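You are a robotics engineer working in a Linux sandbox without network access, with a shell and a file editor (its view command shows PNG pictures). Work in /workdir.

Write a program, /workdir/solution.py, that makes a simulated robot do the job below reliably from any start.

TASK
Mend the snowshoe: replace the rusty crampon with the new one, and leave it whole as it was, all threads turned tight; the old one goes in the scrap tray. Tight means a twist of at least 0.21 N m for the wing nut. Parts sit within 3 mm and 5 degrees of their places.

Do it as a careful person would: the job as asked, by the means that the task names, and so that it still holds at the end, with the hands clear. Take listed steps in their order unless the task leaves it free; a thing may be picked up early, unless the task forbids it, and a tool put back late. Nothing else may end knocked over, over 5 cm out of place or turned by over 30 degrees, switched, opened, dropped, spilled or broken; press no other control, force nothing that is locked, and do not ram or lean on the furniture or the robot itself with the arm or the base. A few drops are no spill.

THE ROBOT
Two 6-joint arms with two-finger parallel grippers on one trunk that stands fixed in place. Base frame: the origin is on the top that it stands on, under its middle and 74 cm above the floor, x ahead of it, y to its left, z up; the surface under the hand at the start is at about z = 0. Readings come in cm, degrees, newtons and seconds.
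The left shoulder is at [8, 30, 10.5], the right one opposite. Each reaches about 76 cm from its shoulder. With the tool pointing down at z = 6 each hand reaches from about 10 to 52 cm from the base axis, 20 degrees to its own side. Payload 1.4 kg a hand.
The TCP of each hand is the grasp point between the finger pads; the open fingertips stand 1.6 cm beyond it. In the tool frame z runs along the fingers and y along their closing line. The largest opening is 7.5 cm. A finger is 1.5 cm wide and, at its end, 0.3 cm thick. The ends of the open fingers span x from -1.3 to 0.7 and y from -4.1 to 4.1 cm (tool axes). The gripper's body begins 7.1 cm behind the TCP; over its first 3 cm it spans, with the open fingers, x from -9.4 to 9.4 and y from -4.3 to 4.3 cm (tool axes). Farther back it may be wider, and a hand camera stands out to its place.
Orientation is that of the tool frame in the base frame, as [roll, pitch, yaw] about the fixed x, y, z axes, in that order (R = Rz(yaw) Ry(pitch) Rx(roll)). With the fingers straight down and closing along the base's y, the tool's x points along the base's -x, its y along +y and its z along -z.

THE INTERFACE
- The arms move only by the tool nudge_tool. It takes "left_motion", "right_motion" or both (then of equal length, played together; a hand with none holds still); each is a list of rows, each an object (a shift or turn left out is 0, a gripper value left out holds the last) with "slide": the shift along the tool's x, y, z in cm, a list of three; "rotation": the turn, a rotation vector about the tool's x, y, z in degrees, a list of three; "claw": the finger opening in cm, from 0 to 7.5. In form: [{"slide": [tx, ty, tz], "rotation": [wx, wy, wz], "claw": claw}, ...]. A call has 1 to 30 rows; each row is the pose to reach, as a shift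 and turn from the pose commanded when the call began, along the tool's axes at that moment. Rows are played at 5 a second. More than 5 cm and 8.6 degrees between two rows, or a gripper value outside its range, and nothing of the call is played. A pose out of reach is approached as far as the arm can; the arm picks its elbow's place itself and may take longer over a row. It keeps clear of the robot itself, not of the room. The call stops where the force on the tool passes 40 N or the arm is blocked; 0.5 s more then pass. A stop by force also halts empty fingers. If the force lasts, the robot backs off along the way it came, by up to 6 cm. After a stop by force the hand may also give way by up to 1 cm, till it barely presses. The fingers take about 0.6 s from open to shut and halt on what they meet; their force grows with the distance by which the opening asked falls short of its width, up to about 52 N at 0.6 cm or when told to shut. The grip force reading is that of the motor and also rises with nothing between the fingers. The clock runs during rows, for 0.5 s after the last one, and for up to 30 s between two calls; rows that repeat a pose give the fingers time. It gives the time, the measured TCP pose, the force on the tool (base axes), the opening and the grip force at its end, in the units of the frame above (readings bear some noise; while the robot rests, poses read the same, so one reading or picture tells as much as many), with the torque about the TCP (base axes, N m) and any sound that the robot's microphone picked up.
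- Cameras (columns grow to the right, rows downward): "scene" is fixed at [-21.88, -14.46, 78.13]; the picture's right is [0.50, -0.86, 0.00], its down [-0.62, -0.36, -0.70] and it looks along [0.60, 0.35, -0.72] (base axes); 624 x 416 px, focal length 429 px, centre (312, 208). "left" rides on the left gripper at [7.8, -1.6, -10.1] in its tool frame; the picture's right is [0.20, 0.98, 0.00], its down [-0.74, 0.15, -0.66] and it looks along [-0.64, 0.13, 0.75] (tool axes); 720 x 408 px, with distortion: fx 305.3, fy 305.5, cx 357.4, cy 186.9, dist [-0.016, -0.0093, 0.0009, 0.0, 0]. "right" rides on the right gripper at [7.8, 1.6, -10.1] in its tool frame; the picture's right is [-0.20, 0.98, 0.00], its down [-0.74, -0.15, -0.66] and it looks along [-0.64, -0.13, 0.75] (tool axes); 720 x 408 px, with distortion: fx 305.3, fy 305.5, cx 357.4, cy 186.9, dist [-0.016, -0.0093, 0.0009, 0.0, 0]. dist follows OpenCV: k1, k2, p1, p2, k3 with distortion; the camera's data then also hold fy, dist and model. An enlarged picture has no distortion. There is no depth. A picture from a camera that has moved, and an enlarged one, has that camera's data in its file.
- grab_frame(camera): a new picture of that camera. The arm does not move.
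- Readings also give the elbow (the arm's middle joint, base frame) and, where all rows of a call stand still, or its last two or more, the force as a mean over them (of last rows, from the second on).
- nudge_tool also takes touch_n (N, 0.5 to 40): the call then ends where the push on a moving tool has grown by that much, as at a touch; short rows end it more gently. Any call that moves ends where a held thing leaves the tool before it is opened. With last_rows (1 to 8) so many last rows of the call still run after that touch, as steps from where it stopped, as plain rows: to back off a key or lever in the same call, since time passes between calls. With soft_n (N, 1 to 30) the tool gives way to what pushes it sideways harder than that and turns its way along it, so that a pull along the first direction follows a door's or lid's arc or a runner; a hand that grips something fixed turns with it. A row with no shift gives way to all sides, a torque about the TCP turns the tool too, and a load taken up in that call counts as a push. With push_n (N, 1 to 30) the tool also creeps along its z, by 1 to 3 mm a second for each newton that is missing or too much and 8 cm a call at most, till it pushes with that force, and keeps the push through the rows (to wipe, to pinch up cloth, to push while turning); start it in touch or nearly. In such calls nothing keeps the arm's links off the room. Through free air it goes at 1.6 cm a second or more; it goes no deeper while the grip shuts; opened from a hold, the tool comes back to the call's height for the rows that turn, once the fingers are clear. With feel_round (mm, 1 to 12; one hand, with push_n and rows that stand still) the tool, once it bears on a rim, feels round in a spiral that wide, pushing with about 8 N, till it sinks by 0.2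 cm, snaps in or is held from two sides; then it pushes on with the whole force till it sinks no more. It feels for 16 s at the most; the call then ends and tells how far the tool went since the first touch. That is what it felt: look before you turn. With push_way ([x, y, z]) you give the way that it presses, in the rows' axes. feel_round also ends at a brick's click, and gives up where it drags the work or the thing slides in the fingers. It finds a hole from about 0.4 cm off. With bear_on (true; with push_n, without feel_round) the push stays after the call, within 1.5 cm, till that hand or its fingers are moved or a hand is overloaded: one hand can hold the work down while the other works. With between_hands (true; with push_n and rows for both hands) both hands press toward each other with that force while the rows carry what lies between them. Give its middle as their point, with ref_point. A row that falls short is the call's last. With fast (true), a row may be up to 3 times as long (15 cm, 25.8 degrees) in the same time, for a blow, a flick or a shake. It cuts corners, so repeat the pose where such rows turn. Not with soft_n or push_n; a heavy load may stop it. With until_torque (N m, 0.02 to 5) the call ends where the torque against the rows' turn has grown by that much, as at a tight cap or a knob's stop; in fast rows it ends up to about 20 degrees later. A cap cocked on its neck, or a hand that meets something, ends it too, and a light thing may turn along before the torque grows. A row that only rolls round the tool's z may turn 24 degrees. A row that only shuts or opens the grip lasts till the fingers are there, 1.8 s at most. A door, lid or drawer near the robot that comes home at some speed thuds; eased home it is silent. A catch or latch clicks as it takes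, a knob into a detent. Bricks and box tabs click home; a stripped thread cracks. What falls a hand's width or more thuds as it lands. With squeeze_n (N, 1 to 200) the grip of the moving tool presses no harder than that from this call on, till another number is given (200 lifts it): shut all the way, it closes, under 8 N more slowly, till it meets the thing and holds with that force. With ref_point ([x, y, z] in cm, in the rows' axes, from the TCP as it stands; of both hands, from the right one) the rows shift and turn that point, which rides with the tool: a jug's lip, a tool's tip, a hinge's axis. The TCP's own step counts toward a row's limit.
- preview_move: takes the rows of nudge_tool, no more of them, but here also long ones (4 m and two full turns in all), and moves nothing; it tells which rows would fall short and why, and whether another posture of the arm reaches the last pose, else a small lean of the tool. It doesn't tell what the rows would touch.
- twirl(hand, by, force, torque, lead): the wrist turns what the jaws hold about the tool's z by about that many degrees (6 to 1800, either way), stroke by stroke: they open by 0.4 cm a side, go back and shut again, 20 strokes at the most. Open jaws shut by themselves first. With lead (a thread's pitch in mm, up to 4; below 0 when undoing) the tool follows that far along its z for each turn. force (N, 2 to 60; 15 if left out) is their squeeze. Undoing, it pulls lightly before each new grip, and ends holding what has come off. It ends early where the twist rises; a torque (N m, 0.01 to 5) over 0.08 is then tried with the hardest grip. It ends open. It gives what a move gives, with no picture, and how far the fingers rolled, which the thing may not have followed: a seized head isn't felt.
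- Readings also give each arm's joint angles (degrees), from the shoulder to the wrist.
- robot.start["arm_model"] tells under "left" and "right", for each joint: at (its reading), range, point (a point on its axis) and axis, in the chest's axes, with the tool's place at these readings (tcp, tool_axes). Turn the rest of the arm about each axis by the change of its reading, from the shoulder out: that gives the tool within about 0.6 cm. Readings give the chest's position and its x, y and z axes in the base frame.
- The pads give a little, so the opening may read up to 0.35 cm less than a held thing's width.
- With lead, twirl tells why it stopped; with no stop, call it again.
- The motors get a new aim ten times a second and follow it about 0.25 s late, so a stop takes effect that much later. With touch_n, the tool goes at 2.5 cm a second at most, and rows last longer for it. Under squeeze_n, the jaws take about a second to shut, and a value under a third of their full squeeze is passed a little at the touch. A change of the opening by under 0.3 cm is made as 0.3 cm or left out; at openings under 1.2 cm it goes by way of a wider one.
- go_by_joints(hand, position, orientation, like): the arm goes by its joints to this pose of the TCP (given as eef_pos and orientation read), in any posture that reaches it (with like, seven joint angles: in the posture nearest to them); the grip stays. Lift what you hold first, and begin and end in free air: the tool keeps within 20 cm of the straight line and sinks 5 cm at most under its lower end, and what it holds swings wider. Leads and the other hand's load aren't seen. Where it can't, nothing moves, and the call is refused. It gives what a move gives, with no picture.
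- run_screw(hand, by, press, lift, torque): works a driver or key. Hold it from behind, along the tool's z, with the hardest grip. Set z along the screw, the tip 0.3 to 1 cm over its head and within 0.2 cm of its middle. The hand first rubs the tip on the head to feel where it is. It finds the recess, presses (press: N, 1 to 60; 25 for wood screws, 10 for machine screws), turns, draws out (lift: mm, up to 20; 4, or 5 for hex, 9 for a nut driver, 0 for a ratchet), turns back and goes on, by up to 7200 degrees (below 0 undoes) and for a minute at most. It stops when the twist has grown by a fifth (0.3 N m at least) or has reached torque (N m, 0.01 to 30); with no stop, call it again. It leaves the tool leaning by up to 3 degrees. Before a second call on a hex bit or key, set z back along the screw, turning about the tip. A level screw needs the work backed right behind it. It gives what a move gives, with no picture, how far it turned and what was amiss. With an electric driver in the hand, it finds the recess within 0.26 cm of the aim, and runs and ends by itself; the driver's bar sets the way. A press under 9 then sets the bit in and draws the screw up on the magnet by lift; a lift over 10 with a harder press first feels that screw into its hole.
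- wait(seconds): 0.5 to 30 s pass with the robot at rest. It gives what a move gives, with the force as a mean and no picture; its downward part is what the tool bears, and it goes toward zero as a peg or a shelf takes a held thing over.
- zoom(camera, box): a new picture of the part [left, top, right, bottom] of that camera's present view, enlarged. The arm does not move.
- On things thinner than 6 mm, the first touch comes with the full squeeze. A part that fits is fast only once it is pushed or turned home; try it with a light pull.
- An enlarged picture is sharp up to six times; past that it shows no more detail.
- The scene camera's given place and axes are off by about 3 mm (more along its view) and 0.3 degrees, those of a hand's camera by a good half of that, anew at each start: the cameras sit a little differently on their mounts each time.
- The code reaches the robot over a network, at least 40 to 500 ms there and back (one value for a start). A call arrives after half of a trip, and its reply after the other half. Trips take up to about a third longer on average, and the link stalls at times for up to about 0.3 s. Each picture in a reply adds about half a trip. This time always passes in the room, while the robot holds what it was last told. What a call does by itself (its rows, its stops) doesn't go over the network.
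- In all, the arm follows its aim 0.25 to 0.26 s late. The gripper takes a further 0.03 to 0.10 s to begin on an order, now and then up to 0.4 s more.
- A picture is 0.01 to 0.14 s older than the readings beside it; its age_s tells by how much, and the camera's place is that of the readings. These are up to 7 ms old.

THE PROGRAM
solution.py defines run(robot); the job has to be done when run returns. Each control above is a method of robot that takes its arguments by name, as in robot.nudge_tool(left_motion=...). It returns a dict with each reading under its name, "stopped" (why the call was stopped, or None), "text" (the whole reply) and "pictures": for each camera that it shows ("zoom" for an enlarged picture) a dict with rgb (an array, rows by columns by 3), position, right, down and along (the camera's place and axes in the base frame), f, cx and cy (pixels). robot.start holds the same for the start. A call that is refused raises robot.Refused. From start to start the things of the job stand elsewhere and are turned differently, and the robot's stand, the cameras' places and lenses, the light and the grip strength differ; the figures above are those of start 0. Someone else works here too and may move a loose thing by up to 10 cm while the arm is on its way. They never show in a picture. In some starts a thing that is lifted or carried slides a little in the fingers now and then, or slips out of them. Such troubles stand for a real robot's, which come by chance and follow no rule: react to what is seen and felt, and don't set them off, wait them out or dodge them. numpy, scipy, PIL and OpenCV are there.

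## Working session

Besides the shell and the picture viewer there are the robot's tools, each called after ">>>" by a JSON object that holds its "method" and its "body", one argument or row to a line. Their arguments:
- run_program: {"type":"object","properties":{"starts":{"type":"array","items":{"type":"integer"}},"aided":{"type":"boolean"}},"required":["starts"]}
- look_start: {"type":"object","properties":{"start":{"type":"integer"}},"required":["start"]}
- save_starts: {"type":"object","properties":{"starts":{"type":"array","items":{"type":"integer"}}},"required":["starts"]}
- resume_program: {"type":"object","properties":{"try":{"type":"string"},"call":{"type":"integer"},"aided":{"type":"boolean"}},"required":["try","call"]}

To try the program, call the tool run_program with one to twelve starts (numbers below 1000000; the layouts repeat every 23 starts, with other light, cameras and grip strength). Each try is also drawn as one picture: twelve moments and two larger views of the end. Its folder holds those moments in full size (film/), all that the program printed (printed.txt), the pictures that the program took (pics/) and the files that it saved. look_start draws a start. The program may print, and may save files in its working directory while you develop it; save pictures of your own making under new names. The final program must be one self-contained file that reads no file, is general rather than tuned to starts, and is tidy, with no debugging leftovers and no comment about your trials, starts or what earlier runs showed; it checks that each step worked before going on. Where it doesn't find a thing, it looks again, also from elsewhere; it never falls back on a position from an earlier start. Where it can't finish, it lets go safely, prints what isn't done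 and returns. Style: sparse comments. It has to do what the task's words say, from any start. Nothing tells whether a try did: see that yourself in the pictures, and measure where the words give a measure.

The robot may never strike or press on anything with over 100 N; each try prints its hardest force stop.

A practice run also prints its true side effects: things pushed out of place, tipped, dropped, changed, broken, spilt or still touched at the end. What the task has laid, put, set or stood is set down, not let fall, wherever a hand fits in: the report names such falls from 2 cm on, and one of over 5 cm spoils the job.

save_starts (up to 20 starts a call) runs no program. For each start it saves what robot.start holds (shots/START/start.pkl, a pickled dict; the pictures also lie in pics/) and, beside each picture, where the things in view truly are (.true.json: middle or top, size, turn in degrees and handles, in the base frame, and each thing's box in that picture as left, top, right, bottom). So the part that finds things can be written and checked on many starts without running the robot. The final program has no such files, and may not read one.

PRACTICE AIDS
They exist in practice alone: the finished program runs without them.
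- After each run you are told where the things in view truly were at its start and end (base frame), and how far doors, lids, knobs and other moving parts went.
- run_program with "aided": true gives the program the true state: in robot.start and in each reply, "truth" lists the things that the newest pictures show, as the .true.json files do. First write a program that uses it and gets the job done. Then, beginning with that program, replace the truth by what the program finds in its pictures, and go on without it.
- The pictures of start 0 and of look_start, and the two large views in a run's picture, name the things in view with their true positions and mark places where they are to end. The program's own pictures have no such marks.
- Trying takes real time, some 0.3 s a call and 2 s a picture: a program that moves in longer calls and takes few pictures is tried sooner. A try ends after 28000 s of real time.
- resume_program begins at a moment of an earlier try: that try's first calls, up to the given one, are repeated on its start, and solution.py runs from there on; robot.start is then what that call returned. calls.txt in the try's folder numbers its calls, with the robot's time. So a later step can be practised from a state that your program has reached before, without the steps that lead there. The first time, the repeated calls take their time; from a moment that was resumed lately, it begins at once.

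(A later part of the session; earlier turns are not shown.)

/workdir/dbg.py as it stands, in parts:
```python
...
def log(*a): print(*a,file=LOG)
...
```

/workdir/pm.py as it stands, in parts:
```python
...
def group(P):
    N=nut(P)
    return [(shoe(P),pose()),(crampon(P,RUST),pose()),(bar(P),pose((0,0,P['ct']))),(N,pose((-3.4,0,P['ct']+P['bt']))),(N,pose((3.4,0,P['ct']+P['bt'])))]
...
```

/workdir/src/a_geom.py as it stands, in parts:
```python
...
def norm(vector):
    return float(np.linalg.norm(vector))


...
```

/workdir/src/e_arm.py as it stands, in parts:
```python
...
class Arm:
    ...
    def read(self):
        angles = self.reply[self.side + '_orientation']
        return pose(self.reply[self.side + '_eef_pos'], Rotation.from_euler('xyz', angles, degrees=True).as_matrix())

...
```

>>> {"method": "run_program", "body": {
  "starts": [230,231,234,236,239,240,242,243,245,249,250,252]
}}

```text
start 230: the program ran to its end; ended at 818 s after 392 calls; force stops 0; side effects: none; picture: runs/021_start230/film.png
truly, at the start (base frame, cm): crampon middle [21.0, -9.7, 1.1], turned -108.0 degrees; clamp bar middle [30.7, 11.7, 9.3], turned -135.0 degrees; wing nut middle [33.2, 14.1, 9.9], turned -135.0 degrees; wing nut middle [28.3, 9.3, 9.9], turned -135.0 degrees; rusty crampon middle [30.8, 11.7, 8.9], turned -135.0 degrees; scrap top [63.9, 35.7, 0.4], turned -122.0 degrees; snowshoe middle [34.6, 15.4, 6.0], turned -135.0 degrees; scrap tray middle [63.9, 35.7, 1.6], turned -122.0 degrees; leaflet middle [56.2, -0.8, 13.3], turned -131.0 degrees; leaflet middle [73.3, -23.8, 13.3], turned 45.0 degrees; long tube middle [71.1, -53.5, 8.3], turned 45.0 degrees
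truly, at the end (base frame, cm): crampon middle [21.0, -9.7, 1.1], turned -108.0 degrees; clamp bar middle [44.0, 25.4, 8.4], turned -135.0 degrees; wing nut middle [38.7, 16.1, 8.5], turned 172.0 degrees; snowshoe middle [34.1, 15.2, 6.0], turned -135.0 degrees
Trying again: the rusty crampon is not where it was.
Trying again: the rusty crampon is not found.
Trying again: the rusty crampon is not found.
Trying again: the rusty crampon is not found.
Stopped: the rusty crampon is not found. Not done: scrap the rusty crampon, fit the new crampon, fit the clamp bar, tighten the front wing nut, tighten the rear wing nut.

start 231: the program ran to its end; ended at 996 s after 514 calls; force stops 0; side effects: none; picture: runs/021_start231/film.png
truly, at the start (base frame, cm): crampon middle [29.9, -4.0, 1.1], turned -19.0 degrees; clamp bar middle [33.5, 20.0, 9.3], turned -90.0 degrees; wing nut middle [33.5, 23.4, 9.9], turned -90.0 degrees; wing nut middle [33.5, 16.6, 9.9], turned -90.0 degrees; rusty crampon middle [33.5, 20.0, 8.9], turned -90.0 degrees; scrap top [22.5, 60.8, 0.4], turned -112.0 degrees; snowshoe middle [33.5, 25.4, 6.0], turned -90.0 degrees; leaflet middle [56.8, 26.6, 13.3], turned -80.0 degrees; scrap tray middle [22.5, 60.8, 1.6], turned -112.0 degrees
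truly, at the end (base frame, cm): crampon middle [33.4, 20.0, 8.9], turned -89.0 degrees; clamp bar middle [33.4, 20.0, 9.3], turned -89.0 degrees; wing nut middle [33.5, 23.4, 9.9], turned 166.0 degrees; wing nut middle [33.6, 16.6, 9.9], turned 159.0 degrees; rusty crampon middle [22.6, 60.9, 1.5], turned 67.0 degrees; scrap tray middle [22.5, 60.8, 1.6], turned -112.0 degrees; snowshoe middle [33.5, 25.3, 6.0], turned -89.0 degrees; leaflet middle [56.8, 26.6, 13.3], turned -80.0 degrees
Trying again: the scrap tray is not where it was.
The snowshoe is mended.

start 234: the program ran to its end; ended at 460 s after 278 calls; force stops 0; side effects: none; picture: runs/021_start234/film.png
truly, at the start (base frame, cm): crampon middle [27.2, -26.8, 1.1], turned -63.0 degrees; clamp bar middle [33.5, 10.0, 9.3], turned -90.0 degrees; wing nut middle [33.5, 13.4, 9.9], turned -90.0 degrees; wing nut middle [33.5, 6.6, 9.9], turned -90.0 degrees; rusty crampon middle [33.5, 10.0, 8.9], turned -90.0 degrees; scrap top [35.1, 49.5, 0.4], turned -120.0 degrees; snowshoe middle [33.5, 15.4, 6.0], turned -90.0 degrees; leaflet middle [57.2, 25.6, 13.3], turned -94.0 degrees; scrap tray middle [35.1, 49.5, 1.6], turned -120.0 degrees
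truly, at the end (base frame, cm): crampon middle [27.2, -26.8, 1.1], turned -63.0 degrees; clamp bar middle [33.4, 29.3, 8.4], turned -89.0 degrees; wing nut middle [30.5, 19.1, 8.5], turned 174.0 degrees; wing nut middle [36.2, 19.2, 8.5], turned 176.0 degrees; rusty crampon middle [36.9, 51.2, 2.8], turned 60.0 degrees; scrap top [35.1, 49.5, 0.4], turned -120.0 degrees; scrap tray middle [35.1, 49.5, 1.6], turned -120.0 degrees; snowshoe middle [33.4, 15.1, 6.0], turned -90.0 degrees; leaflet middle [57.2, 25.6, 13.3], turned -94.0 degrees
Trying again: the scrap tray is not where it was.
Trying again: the scrap tray is not where it was.
Trying again: the scrap tray is not where it was.
Trying again: the scrap tray is not where it was.
Stopped: the rusty crampon is not where it was. Not done: scrap the rusty crampon, fit the new crampon, fit the clamp bar, tighten the front wing nut, tighten the rear wing nut.

start 236: the program ran to its end; ended at 402 s after 272 calls; force stops 0; side effects: none; picture: runs/021_start236/film.png
truly, at the start (base frame, cm): crampon middle [15.8, -16.1, 1.1], turned 55.0 degrees; clamp bar middle [23.7, 4.6, 9.3], turned -135.0 degrees; wing nut middle [26.1, 7.0, 9.9], turned -135.0 degrees; wing nut middle [21.3, 2.2, 9.9], turned -135.0 degrees; rusty crampon middle [23.7, 4.6, 8.9], turned -135.0 degrees; scrap top [56.0, 32.3, 0.4], turned -148.0 degrees; scrap tray middle [56.0, 32.3, 1.6], turned -148.0 degrees; snowshoe middle [27.5, 8.4, 6.0], turned -135.0 degrees; leaflet middle [44.6, -18.1, 13.3], turned -128.0 degrees; long tube middle [64.1, -60.5, 8.3], turned 45.0 degrees
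truly, at the end (base frame, cm): crampon middle [15.8, -16.1, 1.1], turned 55.0 degrees; clamp bar middle [23.2, 4.3, 9.3], turned -136.0 degrees; wing nut middle [27.5, 12.8, 8.5], turned 158.0 degrees; wing nut middle [20.7, 1.8, 10.5], turned 41.0 degrees; rusty crampon middle [23.3, 4.3, 8.9], turned -136.0 degrees; scrap top [56.0, 32.3, 0.4], turned -148.0 degrees; leaflet middle [44.6, -18.1, 13.3], turned -128.0 degrees; scrap tray middle [56.0, 32.3, 1.6], turned -148.0 degrees; snowshoe middle [27.0, 8.0, 6.0], turned -135.0 degrees; long tube middle [64.1, -60.5, 8.3], turned 45.0 degrees
Trying again: the wing nut is not seen on its stud.
Trying again: the wing nut is not seen on its stud.
Trying again: the wing nut is not seen on its stud.
Trying again: the wing nut is not seen on its stud.
Stopped: the wing nut is not seen on its stud. Not done: take off the front wing nut, take off the clamp bar, scrap the rusty crampon, fit the new crampon, fit the clamp bar, tighten the front wing nut, tighten the rear wing nut.

start 239: the program ran to its end; ended at 1333 s after 561 calls; force stops 0; side effects: none; picture: runs/021_start239/film.png
truly, at the start (base frame, cm): crampon middle [11.5, -10.6, 1.1], turned 155.0 degrees; clamp bar middle [30.7, 11.7, 9.3], turned -135.0 degrees; wing nut middle [33.2, 14.1, 9.9], turned -135.0 degrees; wing nut middle [28.3, 9.3, 9.9], turned -135.0 degrees; rusty crampon middle [30.8, 11.7, 8.9], turned -135.0 degrees; scrap top [50.6, 47.7, 0.4], turned -103.0 degrees; snowshoe middle [34.6, 15.4, 6.0], turned -135.0 degrees; leaflet middle [47.4, -8.7, 13.3], turned -141.0 degrees; scrap tray middle [50.6, 47.7, 1.6], turned -103.0 degrees; leaflet middle [73.3, -23.8, 13.3], turned 45.0 degrees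; long tube middle [71.1, -53.5, 8.3], turned 45.0 degrees
truly, at the end (base frame, cm): crampon middle [30.3, 11.2, 8.9], turned -134.0 degrees; clamp bar middle [30.3, 11.3, 9.3], turned -134.0 degrees; wing nut middle [32.8, 13.7, 9.9], turned 151.0 degrees; wing nut middle [28.0, 8.8, 9.9], turned 141.0 degrees; rusty crampon middle [51.3, 49.0, 1.5], turned 77.0 degrees; scrap top [50.6, 47.7, 0.4], turned -103.0 degrees; scrap tray middle [50.6, 47.7, 1.6], turned -103.0 degrees; snowshoe middle [34.2, 15.1, 6.0], turned -134.0 degrees
Trying again: the scrap tray is not where it was.
Trying again: the scrap tray is not where it was.
Trying again: the scrap tray is not where it was.
Trying again: the rusty crampon is not where it was.
The snowshoe is mended.

start 240: the program ran to its end; ended at 1373 s after 601 calls; force stops 0; side effects: none; picture: runs/021_start240/film.png
truly, at the start (base frame, cm): crampon middle [9.4, -13.3, 1.1], turned 131.0 degrees; clamp bar middle [23.7, 4.6, 9.3], turned -135.0 degrees; wing nut middle [26.1, 7.0, 9.9], turned -135.0 degrees; wing nut middle [21.3, 2.2, 9.9], turned -135.0 degrees; rusty crampon middle [23.7, 4.6, 8.9], turned -135.0 degrees; scrap top [58.8, 28.4, 0.4], turned -142.0 degrees; scrap tray middle [58.8, 28.4, 1.6], turned -142.0 degrees; snowshoe middle [27.5, 8.4, 6.0], turned -135.0 degrees; leaflet middle [50.5, -7.2, 13.3], turned -137.0 degrees; leaflet middle [66.2, -30.9, 13.3], turned 45.0 degrees; long tube middle [64.1, -60.5, 8.3], turned 45.0 degrees
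truly, at the end (base frame, cm): crampon middle [23.5, 4.4, 8.9], turned -134.0 degrees; clamp bar middle [23.5, 4.5, 9.3], turned -134.0 degrees; wing nut middle [25.9, 6.8, 9.9], turned 135.0 degrees; wing nut middle [21.2, 2.0, 9.9], turned -56.0 degrees; rusty crampon middle [59.0, 28.5, 1.5], turned -117.0 degrees; scrap top [58.8, 28.4, 0.4], turned -142.0 degrees; snowshoe middle [27.4, 8.2, 6.0], turned -134.0 degrees; scrap tray middle [58.8, 28.4, 1.6], turned -142.0 degrees
The snowshoe is mended.

start 242: the program ran to its end; ended at 3719 s after 2403 calls; force stops 0; side effects: none; picture: runs/021_start242/film.png
truly, at the start (base frame, cm): crampon middle [9.0, -14.5, 1.1], turned 84.0 degrees; clamp bar middle [27.2, 8.1, 9.3], turned -135.0 degrees; wing nut middle [29.6, 10.5, 9.9], turned -135.0 degrees; wing nut middle [24.8, 5.7, 9.9], turned -135.0 degrees; rusty crampon middle [27.2, 8.1, 8.9], turned -135.0 degrees; scrap top [60.4, 35.0, 0.4], turned -140.0 degrees; snowshoe middle [31.1, 11.9, 6.0], turned -135.0 degrees; scrap tray middle [60.4, 35.0, 1.6], turned -140.0 degrees; leaflet middle [69.7, -27.3, 13.3], turned 45.0 degrees; leaflet middle [58.0, 0.9, 13.3], turned -130.0 degrees; long tube middle [67.6, -57.0, 8.3], turned 45.0 degrees
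truly, at the end (base frame, cm): crampon middle [9.0, -14.5, 1.1], turned 84.0 degrees; clamp bar middle [26.4, 7.5, 9.3], turned -134.0 degrees; wing nut middle [30.9, 16.4, 8.5], turned 169.0 degrees; wing nut middle [24.0, 5.0, 10.5], turned 138.0 degrees; rusty crampon middle [26.4, 7.5, 8.9], turned -134.0 degrees; scrap top [60.4, 35.0, 0.4], turned -140.0 degrees; scrap tray middle [60.4, 35.0, 1.6], turned -140.0 degrees; snowshoe middle [30.2, 11.2, 6.0], turned -135.0 degrees
Trying again: a wing nut does not come off.
Trying again: a wing nut does not come off.
Trying again: a wing nut does not come off.
Trying again: a wing nut does not come off.
Trying again: a wing nut does not come off.
Trying again: a wing nut does not come off.
Trying again: a wing nut does not come off.
Stopped: a wing nut does not come off. Not done: take off the front wing nut, take off the clamp bar, scrap the rusty crampon, fit the new crampon, fit the clamp bar, tighten the front wing nut, tighten the rear wing nut.

start 243: the program ran to its end; ended at 818 s after 536 calls; force stops 0; side effects: none; picture: runs/021_start243/film.png
truly, at the start (base frame, cm): crampon middle [14.9, -0.4, 1.1], turned 72.0 degrees; clamp bar middle [30.7, 18.7, 9.3], turned -135.0 degrees; wing nut middle [33.2, 21.2, 9.9], turned -135.0 degrees; wing nut middle [28.3, 16.3, 9.9], turned -135.0 degrees; rusty crampon middle [30.8, 18.7, 8.9], turned -135.0 degrees; scrap top [59.0, 46.0, 0.4], turned -123.0 degrees; snowshoe middle [34.6, 22.5, 6.0], turned -135.0 degrees; scrap tray middle [59.0, 46.0, 1.6], turned -123.0 degrees; leaflet middle [46.6, -3.2, 13.3], turned -121.0 degrees; long tube middle [71.1, -46.4, 8.3], turned 45.0 degrees; leaflet middle [73.3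, -16.7, 13.3], turned 45.0 degrees
truly, at the end (base frame, cm): clamp bar middle [44.4, 32.5, 8.4], turned -135.0 degrees; wing nut middle [35.1, 27.4, 8.5], turned -172.0 degrees; wing nut middle [39.1, 23.3, 8.5], turned -177.0 degrees; rusty crampon middle [59.3, 45.6, 1.5], turned 80.0 degrees; scrap top [59.0, 46.0, 0.4], turned -123.0 degrees; snowshoe middle [34.3, 22.4, 6.0], turned -135.0 degrees; scrap tray middle [59.0, 46.0, 1.6], turned -123.0 degrees
Trying again: the rusty crampon is not where it was.
Trying again: the rusty crampon is not found.
Trying again: the rusty crampon is not found.
Trying again: the rusty crampon is not found.
Stopped: the rusty crampon is not found. Not done: scrap the rusty crampon, fit the new crampon, fit the clamp bar, tighten the front wing nut, tighten the rear wing nut.

start 245: the program ran to its end; ended at 1280 s after 542 calls; force stops 0; side effects: none; picture: runs/021_start245/film.png
truly, at the start (base frame, cm): crampon middle [8.9, -4.8, 1.1], turned -127.0 degrees; clamp bar middle [30.7, 11.7, 9.3], turned -135.0 degrees; wing nut middle [33.2, 14.1, 9.9], turned -135.0 degrees; wing nut middle [28.3, 9.3, 9.9], turned -135.0 degrees; rusty crampon middle [30.8, 11.7, 8.9], turned -135.0 degrees; scrap top [62.5, 40.3, 0.4], turned -125.0 degrees; snowshoe middle [34.6, 15.4, 6.0], turned -135.0 degrees; scrap tray middle [62.5, 40.3, 1.6], turned -125.0 degrees; leaflet middle [56.3, -1.1, 13.3], turned -149.0 degrees; leaflet middle [73.3, -23.8, 13.3], turned 45.0 degrees; long tube middle [71.1, -53.5, 8.3], turned 45.0 degrees
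truly, at the end (base frame, cm): crampon middle [30.5, 11.5, 8.9], turned -134.0 degrees; clamp bar middle [30.5, 11.5, 9.3], turned -134.0 degrees; wing nut middle [32.9, 13.9, 9.9], turned 149.0 degrees; wing nut middle [28.1, 9.0, 9.9], turned 141.0 degrees; rusty crampon middle [63.4, 40.4, 1.5], turned -101.0 degrees; scrap top [62.5, 40.3, 0.4], turned -125.0 degrees; snowshoe middle [34.3, 15.2, 6.0], turned -134.0 degrees; scrap tray middle [62.5, 40.3, 1.6], turned -125.0 degrees
Trying again: the rusty crampon is not where it was.
The snowshoe is mended.

start 249: the program ran to its end; ended at 544 s after 314 calls; force stops 0; side effects: sn shoe was pushed out of place; picture: runs/021_start249/film.png
truly, at the start (base frame, cm): crampon middle [14.9, 4.5, 1.1], turned -167.0 degrees; clamp bar middle [30.7, 18.7, 9.3], turned -135.0 degrees; wing nut middle [33.2, 21.2, 9.9], turned -135.0 degrees; wing nut middle [28.3, 16.3, 9.9], turned -135.0 degrees; rusty crampon middle [30.8, 18.7, 8.9], turned -135.0 degrees; snowshoe middle [34.6, 22.5, 6.0], turned -135.0 degrees; leaflet middle [44.3, -3.6, 13.3], turned -125.0 degrees; scrap tray middle [62.0, 44.3, 1.6], turned -165.0 degrees; long tube middle [71.1, -46.4, 8.3], turned 45.0 degrees; leaflet middle [73.3, -16.7, 13.3], turned 45.0 degrees; long tube middle [75.8, -51.1, 8.3], turned 45.0 degrees
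truly, at the end (base frame, cm): crampon middle [30.0, 21.2, 2.1], turned -132.0 degrees; clamp bar middle [60.3, 56.6, 1.2], turned -140.0 degrees; wing nut middle [53.4, 58.0, 0.8], turned 3.0 degrees; wing nut middle [58.0, 49.7, 2.8], turned 35.0 degrees; rusty crampon middle [69.0, 47.5, 1.5], turned 38.0 degrees; scrap top [68.8, 47.4, 0.4], turned -167.0 degrees; snowshoe middle [43.8, 36.7, 5.6], turned -134.0 degrees
Trying again: the rusty crampon is not where it was.
Trying again: the snowshoe is not where it was.
Trying again: the new crampon does not lie in its seat.
Trying again: the snowshoe is not where it was.
Trying again: the snowshoe is not where it was.
Stopped: the snowshoe is not where it was. Not done: fit the new crampon, fit the clamp bar, tighten the front wing nut, tighten the rear wing nut.

start 250: the program ran to its end; ended at 1059 s after 509 calls; force stops 0; side effects: none; picture: runs/021_start250/film.png
truly, at the start (base frame, cm): crampon middle [22.6, -21.5, 1.1], turned 127.0 degrees; clamp bar middle [23.7, 4.6, 9.3], turned -135.0 degrees; wing nut middle [26.1, 7.0, 9.9], turned -135.0 degrees; wing nut middle [21.3, 2.2, 9.9], turned -135.0 degrees; rusty crampon middle [23.7, 4.6, 8.9], turned -135.0 degrees; scrap top [44.2, 37.9, 0.4], turned -141.0 degrees; scrap tray middle [44.2, 37.9, 1.6], turned -141.0 degrees; snowshoe middle [27.5, 8.4, 6.0], turned -135.0 degrees; leaflet middle [66.2, -30.9, 13.3], turned 45.0 degrees; leaflet middle [51.1, -5.0, 13.3], turned -146.0 degrees; long tube middle [64.1, -60.5, 8.3], turned 45.0 degrees
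truly, at the end (base frame, cm): crampon middle [23.0, 4.0, 8.9], turned -134.0 degrees; clamp bar middle [23.1, 4.1, 9.3], turned -134.0 degrees; wing nut middle [25.5, 6.4, 9.9], turned 131.0 degrees; wing nut middle [20.7, 1.5, 9.9], turned 122.0 degrees; rusty crampon middle [43.2, 36.8, 1.5], turned 39.0 degrees; scrap top [44.2, 37.9, 0.4], turned -141.0 degrees; scrap tray middle [44.2, 37.9, 1.6], turned -141.0 degrees; long tube middle [64.1, -60.5, 8.3], turned 45.0 degrees; snowshoe middle [26.9, 7.8, 6.0], turned -134.0 degrees; leaflet middle [66.2, -30.9, 13.3], turned 45.0 degrees
The snowshoe is mended.

start 252: the program ran to its end; ended at 1114 s after 580 calls; force stops 0; side effects: none; picture: runs/021_start252/film.png
truly, at the start (base frame, cm): crampon middle [31.2, -13.9, 1.1], turned -19.0 degrees; clamp bar middle [33.5, 10.0, 9.3], turned -90.0 degrees; wing nut middle [33.5, 13.4, 9.9], turned -90.0 degrees; wing nut middle [33.5, 6.6, 9.9], turned -90.0 degrees; rusty crampon middle [33.5, 10.0, 8.9], turned -90.0 degrees; scrap top [30.2, 51.9, 0.4], turned -108.0 degrees; snowshoe middle [33.5, 15.4, 6.0], turned -90.0 degrees; leaflet middle [59.1, 27.2, 13.3], turned -88.0 degrees; scrap tray middle [30.2, 51.9, 1.6], turned -108.0 degrees
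truly, at the end (base frame, cm): crampon middle [33.6, 10.4, 8.9], turned -89.0 degrees; clamp bar middle [33.4, 10.5, 9.3], turned -89.0 degrees; wing nut middle [33.5, 13.8, 9.9], turned 153.0 degrees; wing nut middle [33.6, 7.0, 9.9], turned 145.0 degrees; rusty crampon middle [31.4, 54.7, 2.9], turned 72.0 degrees; scrap top [30.2, 51.9, 0.4], turned -108.0 degrees; scrap tray middle [30.2, 51.9, 1.6], turned -108.0 degrees; snowshoe middle [33.5, 15.8, 6.0], turned -89.0 degrees; leaflet middle [59.1, 27.2, 13.3], turned -88.0 degrees
Trying again: the scrap tray is not where it was.
Trying again: the scrap tray is not where it was.
Trying again: the rusty crampon is not where it was.
The snowshoe is mended.
```

```bash
cd /workdir && n=$(grep -n "remove_crampon" runs/021_start249/log.txt | head -1 | cut -d: -f1) && tail -n +$n runs/021_start249/log.txt | sed -E 's/ T=\[[^]]*\]//; s/ +/ /g' | cut -c1-190 | sed -n '22,100p'
```

```text
 254 . l 21 at [-38.81 2.58 4.32] 179 lag [-0.58 0.13 0.07 -0.08 1.09 -0.15] t=394.9 F=[-10.0, -2.4, -4.8] gap=5.3 g=51.0 roll=24.2 
 255 spots [([64.9, 45.4, 18.0], 0.39)]
 255 lying 0.91 [63.99 43.96 0.58 -0.3 -0.08 15.48]
 255 learn 0.91 [ 0.03 -0.06 -0.58 0.29 0.12 -0. ] left [0. 0. 0.]
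 255 on table scrap tray [63.93 44.02 0. 0. 0. 15.5 ]
 255 in hand 0.89 [0.03 0.01 1.06 0.06 1.99 0.3 ] -> [-40.09 3.29 1.35 42.18 -22.87 167.45]
 255 travel
 255 route 3 1.1
 256 . l 2 at [-39.08 3.39 1.54] 152 lag [-0.38 0.04 -0.83 -0.76 1.93 0.41] t=398.2 F=[-6.3, -0.8, -3.4] gap=5.3 g=51.3 roll=3.2 
 257 spots [([66.9, 45.5, 18.0], 0.44)]
 257 lying 0.84 [64.1 44.21 0.03 0.08 0.36 15.38]
 257 learn 0.84 [-0.06 0.01 -0.04 -0.03 -0.36 0. ] left [0. 0. 0.]
 257 on table scrap tray [64.13 44.2 0. 0. 0. 15.38]
 257 in hand 0.9 [0.02 0.02 1.08 0.16 1.73 0.49] -> [-40.42 4.21 -0.86 42.73 -13.31 145.2 ]
 257 set_down rusty crampon 1.4
 258 . l 23 at [-39.29 3.45 1.59] 180 lag [-0.4 -0.02 -0.62 -0.61 1.57 0.2 ] t=405.4 F=[3.3, 0.9, -0.2] gap=5.3 g=51.4 roll=25.5 
 259 . l 20 at [-39.5 3.77 1.99] 180 lag [-0.04 -0.1 -0.2 0.09 0.15 -0.22] t=410.0 F=[-1.4, -0.4, -1.3] gap=5.3 g=51.5 roll=25.1 
 260 . l 20 at [-39.61 3.77 1.74] 180 lag [ 0.04 -0.02 -0.46 -0.19 0.43 -0.02] t=414.6 F=[-4.7, -1.7, -3.8] gap=5.3 g=51.2 roll=25.4 
 261 . l 19 at [-40.01 3.84 -2.19] 178 lag [ 0.37 0.21 0.6 0.38 -1.21 0.04] t=418.9 F=[6.8, 2.4, 0.7] gap=5.3 g=51.0 roll=25.2 
 261 release rusty crampon
 262 . l 1 at [-40.06 3.89 -1.73] 178 lag [ 0.07 0. 0.47 0.14 -0.41 0.01] t=419.9 F=[-2.2, 0.0, -1.2] gap=6.31 g=0.0 roll=25.2 
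 262 lift 5
 263 . l 6 at [-40.11 4.02 2.53] -180 lag [ 0.17 -0.06 -0.17 0.18 0.14 0. ] t=421.7 F=[9.3, 2.3, 0.4] gap=6.31 g=0.1 roll=25.2 
 264 spots [([66.8, 46.8, 36.0], 0.45)]
 264 lying 0.44 [66.93 46.92 0.48 0.07 0.14 43.77]
 264 !! see_on_table Lost('the rusty crampon is not where it was')
 264 !! scrap Lost('the rusty crampon is not where it was')
 264 !! remove_crampon Lost('the rusty crampon is not where it was')
 264 lift 3.47
 265 . l 4 at [-40.17 4. 6.14] -179 lag [ 0.16 -0. 0.08 0.35 -0.26 0.04] t=423.4 F=[3.8, 0.6, 0.1] gap=6.31 g=0.0 roll=25.2 
 265 lift right -1.22
 265 locate rusty crampon
 266 spots [([65.0, 40.5, 9.0], 0.42), ([64.0, 41.0, 171.0], 0.37)]
 267 lying 0.68 [66.21 41.29 -0.05 0.22 0.02 15.43]
 267 found rusty crampon [66.14 41.27 0. 0. 0. 15.43]
 267 remove_crampon
 267 rest
 267 travel
 267 route 14 1.1
 268 . l 13 at [-13.99 -26.55 7.29] 120 lag [ 0.21 0.07 0.12 0.54 -1.3 0.37] t=427.2 F=[2.4, 1.5, 2.0] gap=6.31 g=0.0 roll=-53.0 
 268 mount new crampon 0
 268 fetch new crampon
 268 take_from_table new crampon
 268 travel 6.5
 268 route 32 3.8
 270 . l 31 at [21.41 -0.68 0.86] -31 lag [ 0.44 -0.07 -0.08 -0.18 -1.11 0.58] t=434.6 F=[0.0, -2.8, 2.2] gap=6.61 g=0.0 roll=-83.1 
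 271 spots [([16.1, 3.8, 9.0], 0.78)]
 271 lying 0.9 [ 16.45 4.03 -0.29 0.19 -0.08 -166.93]
 271 learn 0.9 [ 0.02 -0.01 0.29 0.04 0.14 0. ] left [0. 0. 0.]
 271 on table new crampon [ 16.44 4.02 0. -0. -0. -166.93]
 272 . l 21 at [20.99 -0.65 -2.88] -32 lag [ 0.37 -0.1 -0.32 0.36 -1.06 -0.15] t=439.7 F=[0.7, -1.6, -0.2] gap=6.61 g=0.0 roll=-84.5 
 273 . l 20 at [21.18 -1.06 -2.55] -32 lag [-0.05 0.05 0.01 0.02 -0.02 0.09] t=444.3 F=[-0.1, 1.7, 0.1] gap=6.61 g=0.1 roll=-84.1 
 274 lying 0.88 [ 16.36 4.06 -0.01 0.01 -0.26 -167.12]
 274 learn 0.88 [ 0. -0.02 0.01 0.17 0.03 -0. ] left [0. 0. 0.]
 274 on table new crampon [ 16.36 4.06 0. -0. -0. -167.12]
 275 . l 20 at [21.24 -1.01 -3.89] -32 lag [ 0.03 -0.06 -0.03 -0.07 -0.03 -0.12] t=449.4 F=[0.2, -0.4, 0.0] gap=6.61 g=0.1 roll=-84.4 
 276 lying 0.85 [ 16.34 4.03 -0.01 -0.15 -0.29 -167.17]
 276 learn 0.85 [-0.01 -0.01 0.01 0.21 -0.08 -0. ] left [0. 0. 0.]
 276 on table new crampon [ 16.35 4.04 0. -0. -0. -167.17]
 277 . l 15 at [21.15 -1.18 -6. ] -32 lag [-0.02 0.15 0.05 0.1 -0.22 0.12] t=453.5 F=[0.3, 0.3, -0.5] gap=6.61 g=0.1 roll=-84.1 
 277 shut new crampon
 278 . l 1 at [21.18 -1.15 -6. ] -32 lag [-0.02 0.11 0.06 -0. -0.25 0.12] t=455.0 F=[0.1, 0.3, -0.5] gap=5.36 g=54.1 roll=-84.1 
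 279 in hand 0.83 [-0.11 0.01 0.05 -0.54 -0.71 0.15] -> [ 21.29 -1.19 -7.81 0.38 -0.34 -32.37]
 279 lift 3
 280 . l 3 at [20.91 -1.39 -3.92] -32 lag [-0.03 0.43 -0.86 1.28 0.3 0.18] t=456.3 F=[-0.6, 0.4, -5.5] gap=5.36 g=54.3 roll=-84.2 
 280 thread_on new crampon
 280 travel
 280 route 16 0.6
 281 . l 15 at [ 0.99 -0.16 7.09] 0 lag [-0.94 -0.65 0.16 -2.12 1.47 -0.01] t=459.9 F=[-2.8, -5.1, 2.4] gap=5.36 g=54.2 roll=-97.3 
 282 !! not registered
 282 !! thread_on Unfinished('the snowshoe is not where it was')
 282 !! mount Unfinished('the snowshoe is not where it was')
 282 lift -1.09
 282 lift right -1.22
 282 mount new crampon 0
 282 thread_on new crampon
 282 travel
 282 route 2 1.7
 283 . l 1 at [ 0.67 -0.56 5.21] 1 lag [-0.98 -0.18 0.08 -1.41 1.94 0.64] t=461.0 F=[-2.2, -1.7, 1.4] gap=5.36 g=53.8 roll=-97.0 
```

View /workdir/runs/021_start249/film.png

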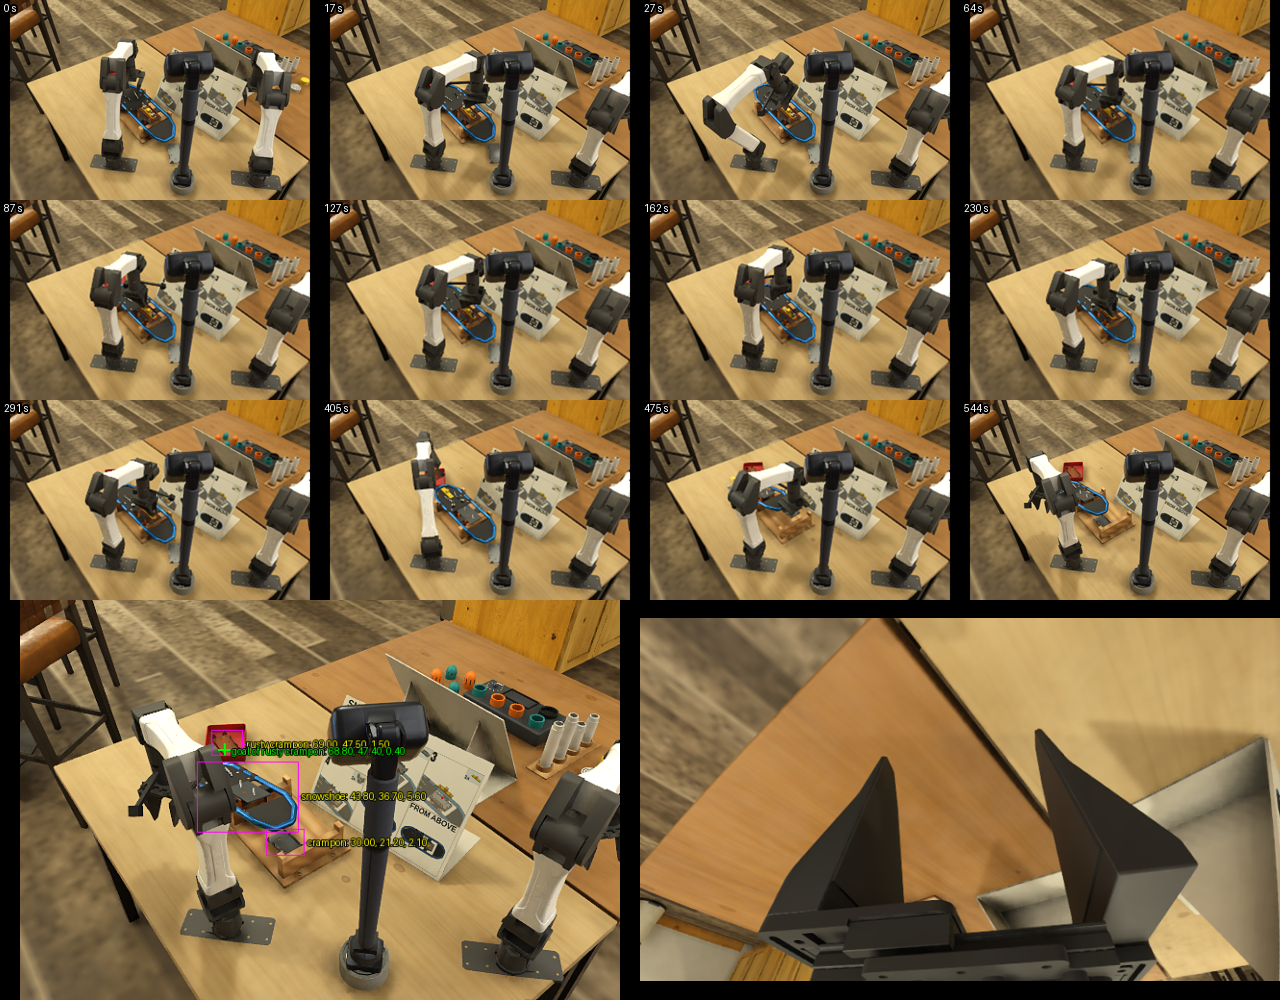

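```bash
cd /workdir && n=$(grep -n "remove_crampon" runs/021_start249/log.txt | head -1 | cut -d: -f1) && tail -n +$n runs/021_start249/log.txt | sed -E 's/ T=\[[^]]*\]//; s/ +/ /g' | cut -c1-170 | sed -n '15,22p'; grep -E "found|spots" runs/021_start249/log.txt | head -8; ls runs/021_start249/film
```

```text
 252 learn 0.89 [-0.02 0.07 -0.01 -0.58 -0.4 0.25] left [0. 0. 0.]
 252 in hand 0.96 [-0.11 0.02 0.01 0.55 0.26 0.33] -> [-0. -0.06 0.01 -0.42 0.35 -0.04]
 252 lift 3.09
 253 . l 13 at [-0.03 -0.34 4.24] 0 lag [-0.2 0.12 -0.57 0.16 1.01 0.07] t=388.0 F=[-3.1, 1.6, -5.3] gap=5.36 g=53.9 roll=-98.4 
 253 scrap rusty crampon
 253 travel
 253 route 22 0.6
 254 . l 21 at [-38.81 2.58 4.32] 179 lag [-0.58 0.13 0.07 -0.08 1.09 -0.15] t=394.9 F=[-10.0, -2.4, -4.8] gap=5.3 g=51.0 roll=24.2 
   4   spots [([32.5, 18.5, -135.0], 0.79), ([38.5, 24.5, 45.0], 0.56)]
   5  found snowshoe [  32.13   18.36    7.8    -0.     -0.   -134.89]
  15  spots [([47.1, -4.6, -123.0], 0.55)]
  16   spots [([74.5, 49.0, 108.0], 0.54), ([65.0, -33.5, 135.0], 0.52)]
  21   spots [([15.5, 4.5, 27.0], 0.56), ([15.0, 2.5, 162.0], 0.54)]
  22  found new crampon [  16.11    3.75    0.     -0.     -0.   -166.9 ]
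  23   spots [([21.5, -37.5, 156.0], 0.32), ([25.0, -39.0, 156.0], 0.32)]
  24   spots [([22.5, 5.0, 144.0], 0.28), ([23.0, 5.5, 78.0], 0.22)]
00_0s.png
01_17s.png
02_27s.png
03_64s.png
04_87s.png
05_127s.png
06_162s.png
07_230s.png
08_291s.png
09_405s.png
10_475s.png
11_544s.png
```

```bash
cd /workdir && cat > slides.py <<'E'
import sys,re,numpy as np,glob
for run in sorted(sum([glob.glob(f'/workdir/runs/{r}*') for r in sys.argv[1:]],[])):
    try: L=open(run+'/log.txt').read().split('\n')
    except: continue
    last=None; part=''; since=[]
    for l in L:
        m=re.match(r'\s*(\d+)\s+shut (.*)',l)
        if m: last=np.zeros(6); part=m.group(2); since=[]
        m=re.match(r'\s*(\d+)\s+(lift|travel|line_up|set_down|twist)',l)
        if m: since.append(m.group(2))
        m=re.match(r'\s*(\d+)\s+in hand ([\d.]+) \[([^\]]*)\]',l)
        if m and last is not None:
            d=np.array(m.group(3).split(),float)
            if float(m.group(2))<0.5: print(run[-12:],m.group(1),part,'UNSEEN',m.group(2),since); continue
            if (np.linalg.norm((d-last)[:3])>0.3 or abs(d-last)[4]>4) and since: print(run[-12:],m.group(1),part,m.group(2),(d-last).round(2).tolist(),since)
            last=d; since=[]
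E
python3 slides.py 017 021
```

```text
/017_start19 228 rusty crampon 0.87 [0.02, 0.0, 0.49, 0.45, 0.38, 0.02] ['lift', 'travel']
s/017_start2 203 wing nut 0.87 [0.09, 0.02, 0.31, 0.48, 0.31, -0.71] ['twist', 'lift', 'travel', 'line_up']
/017_start22 212 wing nut 0.83 [-0.17, -0.0, -0.28, 0.24, -0.82, -0.36] ['twist', 'lift', 'travel', 'line_up']
021_start243 241 rusty crampon 0.81 [0.14, 0.0, 0.31, 0.42, 1.78, 0.04] ['lift', 'travel']
021_start249 255 rusty crampon 0.89 [0.14, -0.01, 1.05, -0.49, 1.73, -0.03] ['lift', 'travel']
021_start249 287 new crampon UNSEEN 0.23 ['lift', 'travel', 'lift', 'lift', 'travel', 'line_up']
021_start249 291 new crampon UNSEEN 0.24 ['lift', 'travel', 'lift', 'lift', 'travel', 'line_up']
021_start249 295 new crampon UNSEEN 0.23 ['lift', 'travel', 'lift', 'lift', 'travel', 'line_up']
021_start249 299 new crampon UNSEEN 0.22 ['lift', 'travel', 'lift', 'lift', 'travel', 'line_up']
021_start249 301 new crampon UNSEEN 0.21 ['lift', 'travel', 'lift', 'lift', 'travel', 'line_up']
```

```bash
cd /workdir && sed -n '251,255p' runs/021_start249/calls.txt && cat > solution.py <<'E'
def run(robot):
    robot.zoom(camera='left', box=[130,0,590,260])
    r=robot.grab_frame(camera='scene')
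    print(r['left_eef_pos'], r['left_orientation'], r['left_finger_gap'])
E
```

```text
251 384.7 s nudge_tool
252 384.7 s zoom
253 388.0 s nudge_tool
254 394.9 s nudge_tool
255 395.0 s zoom
```

>>> {"method": "resume_program", "body": {
  "try": "021_start249",
  "call": 253
}}

```text
start 249: the program crashed; ended at 388 s after 2 calls; force stops 0; side effects: sn crampon old is still touched; picture: runs/022_start249/film.png
truly, at the start (base frame, cm): crampon middle [14.9, 4.5, 1.1], turned -167.0 degrees; clamp bar middle [30.7, 18.7, 9.3], turned -135.0 degrees; wing nut middle [33.2, 21.2, 9.9], turned -135.0 degrees; wing nut middle [28.3, 16.3, 9.9], turned -135.0 degrees; rusty crampon middle [30.8, 18.7, 8.9], turned -135.0 degrees; snowshoe middle [34.6, 22.5, 6.0], turned -135.0 degrees; leaflet middle [44.3, -3.6, 13.3], turned -125.0 degrees; scrap tray middle [62.0, 44.3, 1.6], turned -165.0 degrees; long tube middle [71.1, -46.4, 8.3], turned 45.0 degrees; leaflet middle [73.3, -16.7, 13.3], turned 45.0 degrees; long tube middle [75.8, -51.1, 8.3], turned 45.0 degrees
truly, at the end (base frame, cm): crampon middle [14.9, 4.5, 1.1], turned -167.0 degrees; clamp bar middle [44.2, 32.3, 8.4], turned -135.0 degrees; wing nut middle [34.9, 27.1, 8.5], turned -171.0 degrees; rusty crampon middle [30.0, 18.6, 11.4], turned -135.0 degrees; snowshoe middle [34.2, 22.3, 6.0], turned -135.0 degrees; leaflet middle [44.3, -3.6, 13.3], turned -125.0 degrees; scrap tray middle [62.0, 44.3, 1.6], turned -165.0 degrees
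Traceback (most recent call last):
  File "solution.py", line 4, in run
    print(r['left_eef_pos'], r['left_orientation'], r['left_finger_gap'])
          ~^^^^^^^^^^^^^^^^
KeyError: 'left_eef_pos'
```

```bash
cd /workdir && cat > lg.sh <<'E'
#!/bin/bash
# lg.sh run from to [pattern]
awk -v a=$2 -v b=$3 '$1+0>=a && $1+0<=b' /workdir/runs/$1/log.txt | grep -E "${4:-.}" | sed -E 's/ +/ /g; s/ left \[.*//; s/\[ /\[/g; s/ t=[0-9.]+//; s/ g=[0-9.]+//' | cut -c1-${W:-150}
E
chmod +x lg.sh; grep -n '!!' runs/021_start236/log.txt | head -3; grep -n '!!' runs/021_start242/log.txt | head -3; ./lg.sh 021_start236 170 225 "on stud|learn|!!|twist"; echo;  ./lg.sh 021_start242 170 260 "on stud|!!"
```

```text
383: 229   !! unscrew Lost('the wing nut is not seen on its stud')
384: 229  !! remove_nut Lost('the wing nut is not seen on its stud')
408: 239   !! unscrew Lost('the wing nut is not seen on its stud')
445: 282   !! unscrew Unfinished('a wing nut does not come off')
446: 282  !! remove_nut Unfinished('a wing nut does not come off')
895: 576   !! unscrew Unfinished('a wing nut does not come off')
 171 learn 0.92 [0. -0.02 -0.02 0.36 0.27 -0.02]
 171 on stud 0.95 [3.41 0.06 1.1 -0.77 0.21 83.26]
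 173 twist 3.4 180.86 15
 177 learn 0.89 [0.07 -0.02 0.04 0.32 0.36 0.05]
 177 on stud 0.95 [3.41 0.07 1.15 -0.32 -0.87 -96.39]
 179 twist 3.4 180.52 15
 183 learn 0.9 [0.02 -0.01 -0.01 0.23 0.24 0.07]
 183 on stud 0.91 [3.41 0.08 1.21 -0.94 0.38 83.59]
 185 twist 3.4 180.53 15
 189 learn 0.91 [0.04 -0. 0.02 0.28 0.19 -0.11]
 189 on stud 0.94 [3.41 0.08 1.25 -0.45 -1.08 -96.7 ]
 191 twist 3.4 180.82 15
 194 learn 0.82 [-0.01 -0.05 -0.06 0.63 -0.55 -0.01]
 194 on stud 0.91 [3.39 0.06 1.31 -0.07 0.29 84.1 ]
 198 learn 0.9 [-0.05 -0.04 -0.01 0.02 0.32 0.02]
 198 on stud 0.95 [3.41 0.09 1.31 -0.99 0.47 83.88]
 200 twist 3.4 180.24 15
 203 learn 0.82 [0.04 -0.04 -0.04 0.35 -0.63 0.01]
 203 on stud 0.93 [3.39 0.06 1.35 -0.45 -0.05 -96.45]
 207 learn 0.9 [-0.02 0.01 -0.03 0.13 0.4 -0.07]
 207 on stud 0.93 [3.42 0.09 1.36 -0.52 -1.09 -96.41]
 209 twist 3.4 180.54 15
 212 learn 0.84 [-0.01 0.13 0.1 0.12 -0.68 0.08]
 212 on stud 0.3 [3.41 -0.02 2.04 0.01 -0.11 84.75]
 216 learn 0.95 [-0.07 0.04 -0.1 -0.4 0.02 -0.13]
 216 on stud 0.95 [3.41 0.04 1.38 -0.63 0.31 83.93]
 218 twist 3.4 180.2 15
 221 learn 0.76 [0.08 0.16 0.07 -0. -1.6 0.64]
 221 on stud 0.51 [3.4 -0.02 1.45 -0.22 -0.04 -84.13]
 225 learn 0.88 [-0.01 -0.01 -0.08 -0.33 0.1 0.12]
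 225 on stud 0.49 [3.41 -0.01 1.49 -0.07 -0.2 -112.4 ]

 173 on stud 0.87 [-3.39 0.04 1.39 -0.09 -0.22 -75.25]
 178 on stud 0.88 [-3.4 -0.03 1.34 0.21 0.19 105.57]
 182 on stud 0.91 [-3.37 0.02 1.39 -0.12 0.08 105.63]
 187 on stud 0.87 [-3.4 -0.03 1.35 -0.38 0.34 -74.68]
 191 on stud 0.89 [-3.38 0.01 1.42 0.07 0.02 -75.26]
 196 on stud 0.89 [-3.4 -0.04 1.38 0.21 0.17 106.13]
 200 on stud 0.89 [-3.38 0. 1.37 -0.05 0.04 105.88]
 205 on stud 0.87 [-3.39 -0.03 1.35 -0.22 0.21 -73.56]
 209 on stud 0.93 [-3.41 0.02 1.34 0.07 -0.16 -69.63]
 214 on stud 0.9 [-3.4 -0.04 1.35 0.33 0.29 107.83]
 218 on stud 0.92 [-3.38 0.02 1.41 0. 0.03 108.03]
 226 on stud 0.88 [-3.39 -0.03 1.41 -0.22 0.31 -73.58]
 230 on stud 0.88 [-3.38 0.03 1.41 -0.06 -0.18 -73.98]
 235 on stud 0.87 [-3.4 -0.05 1.56 0.36 0.26 106.6 ]
 239 on stud 0.92 [-3.38 -0. 1.36 0.14 -0.03 106.34]
 244 on stud 0.87 [-3.4 -0.03 1.34 -0.19 0.33 -73.82]
 248 on stud 0.91 [-3.39 0.04 1.4 -0.01 -0.08 -73.18]
 253 on stud 0.89 [-3.4 -0.04 1.33 0.3 0.3 106.35]
 257 on stud 0.95 [-3.4 0.02 1.33 -0.17 0. 109.89]
```

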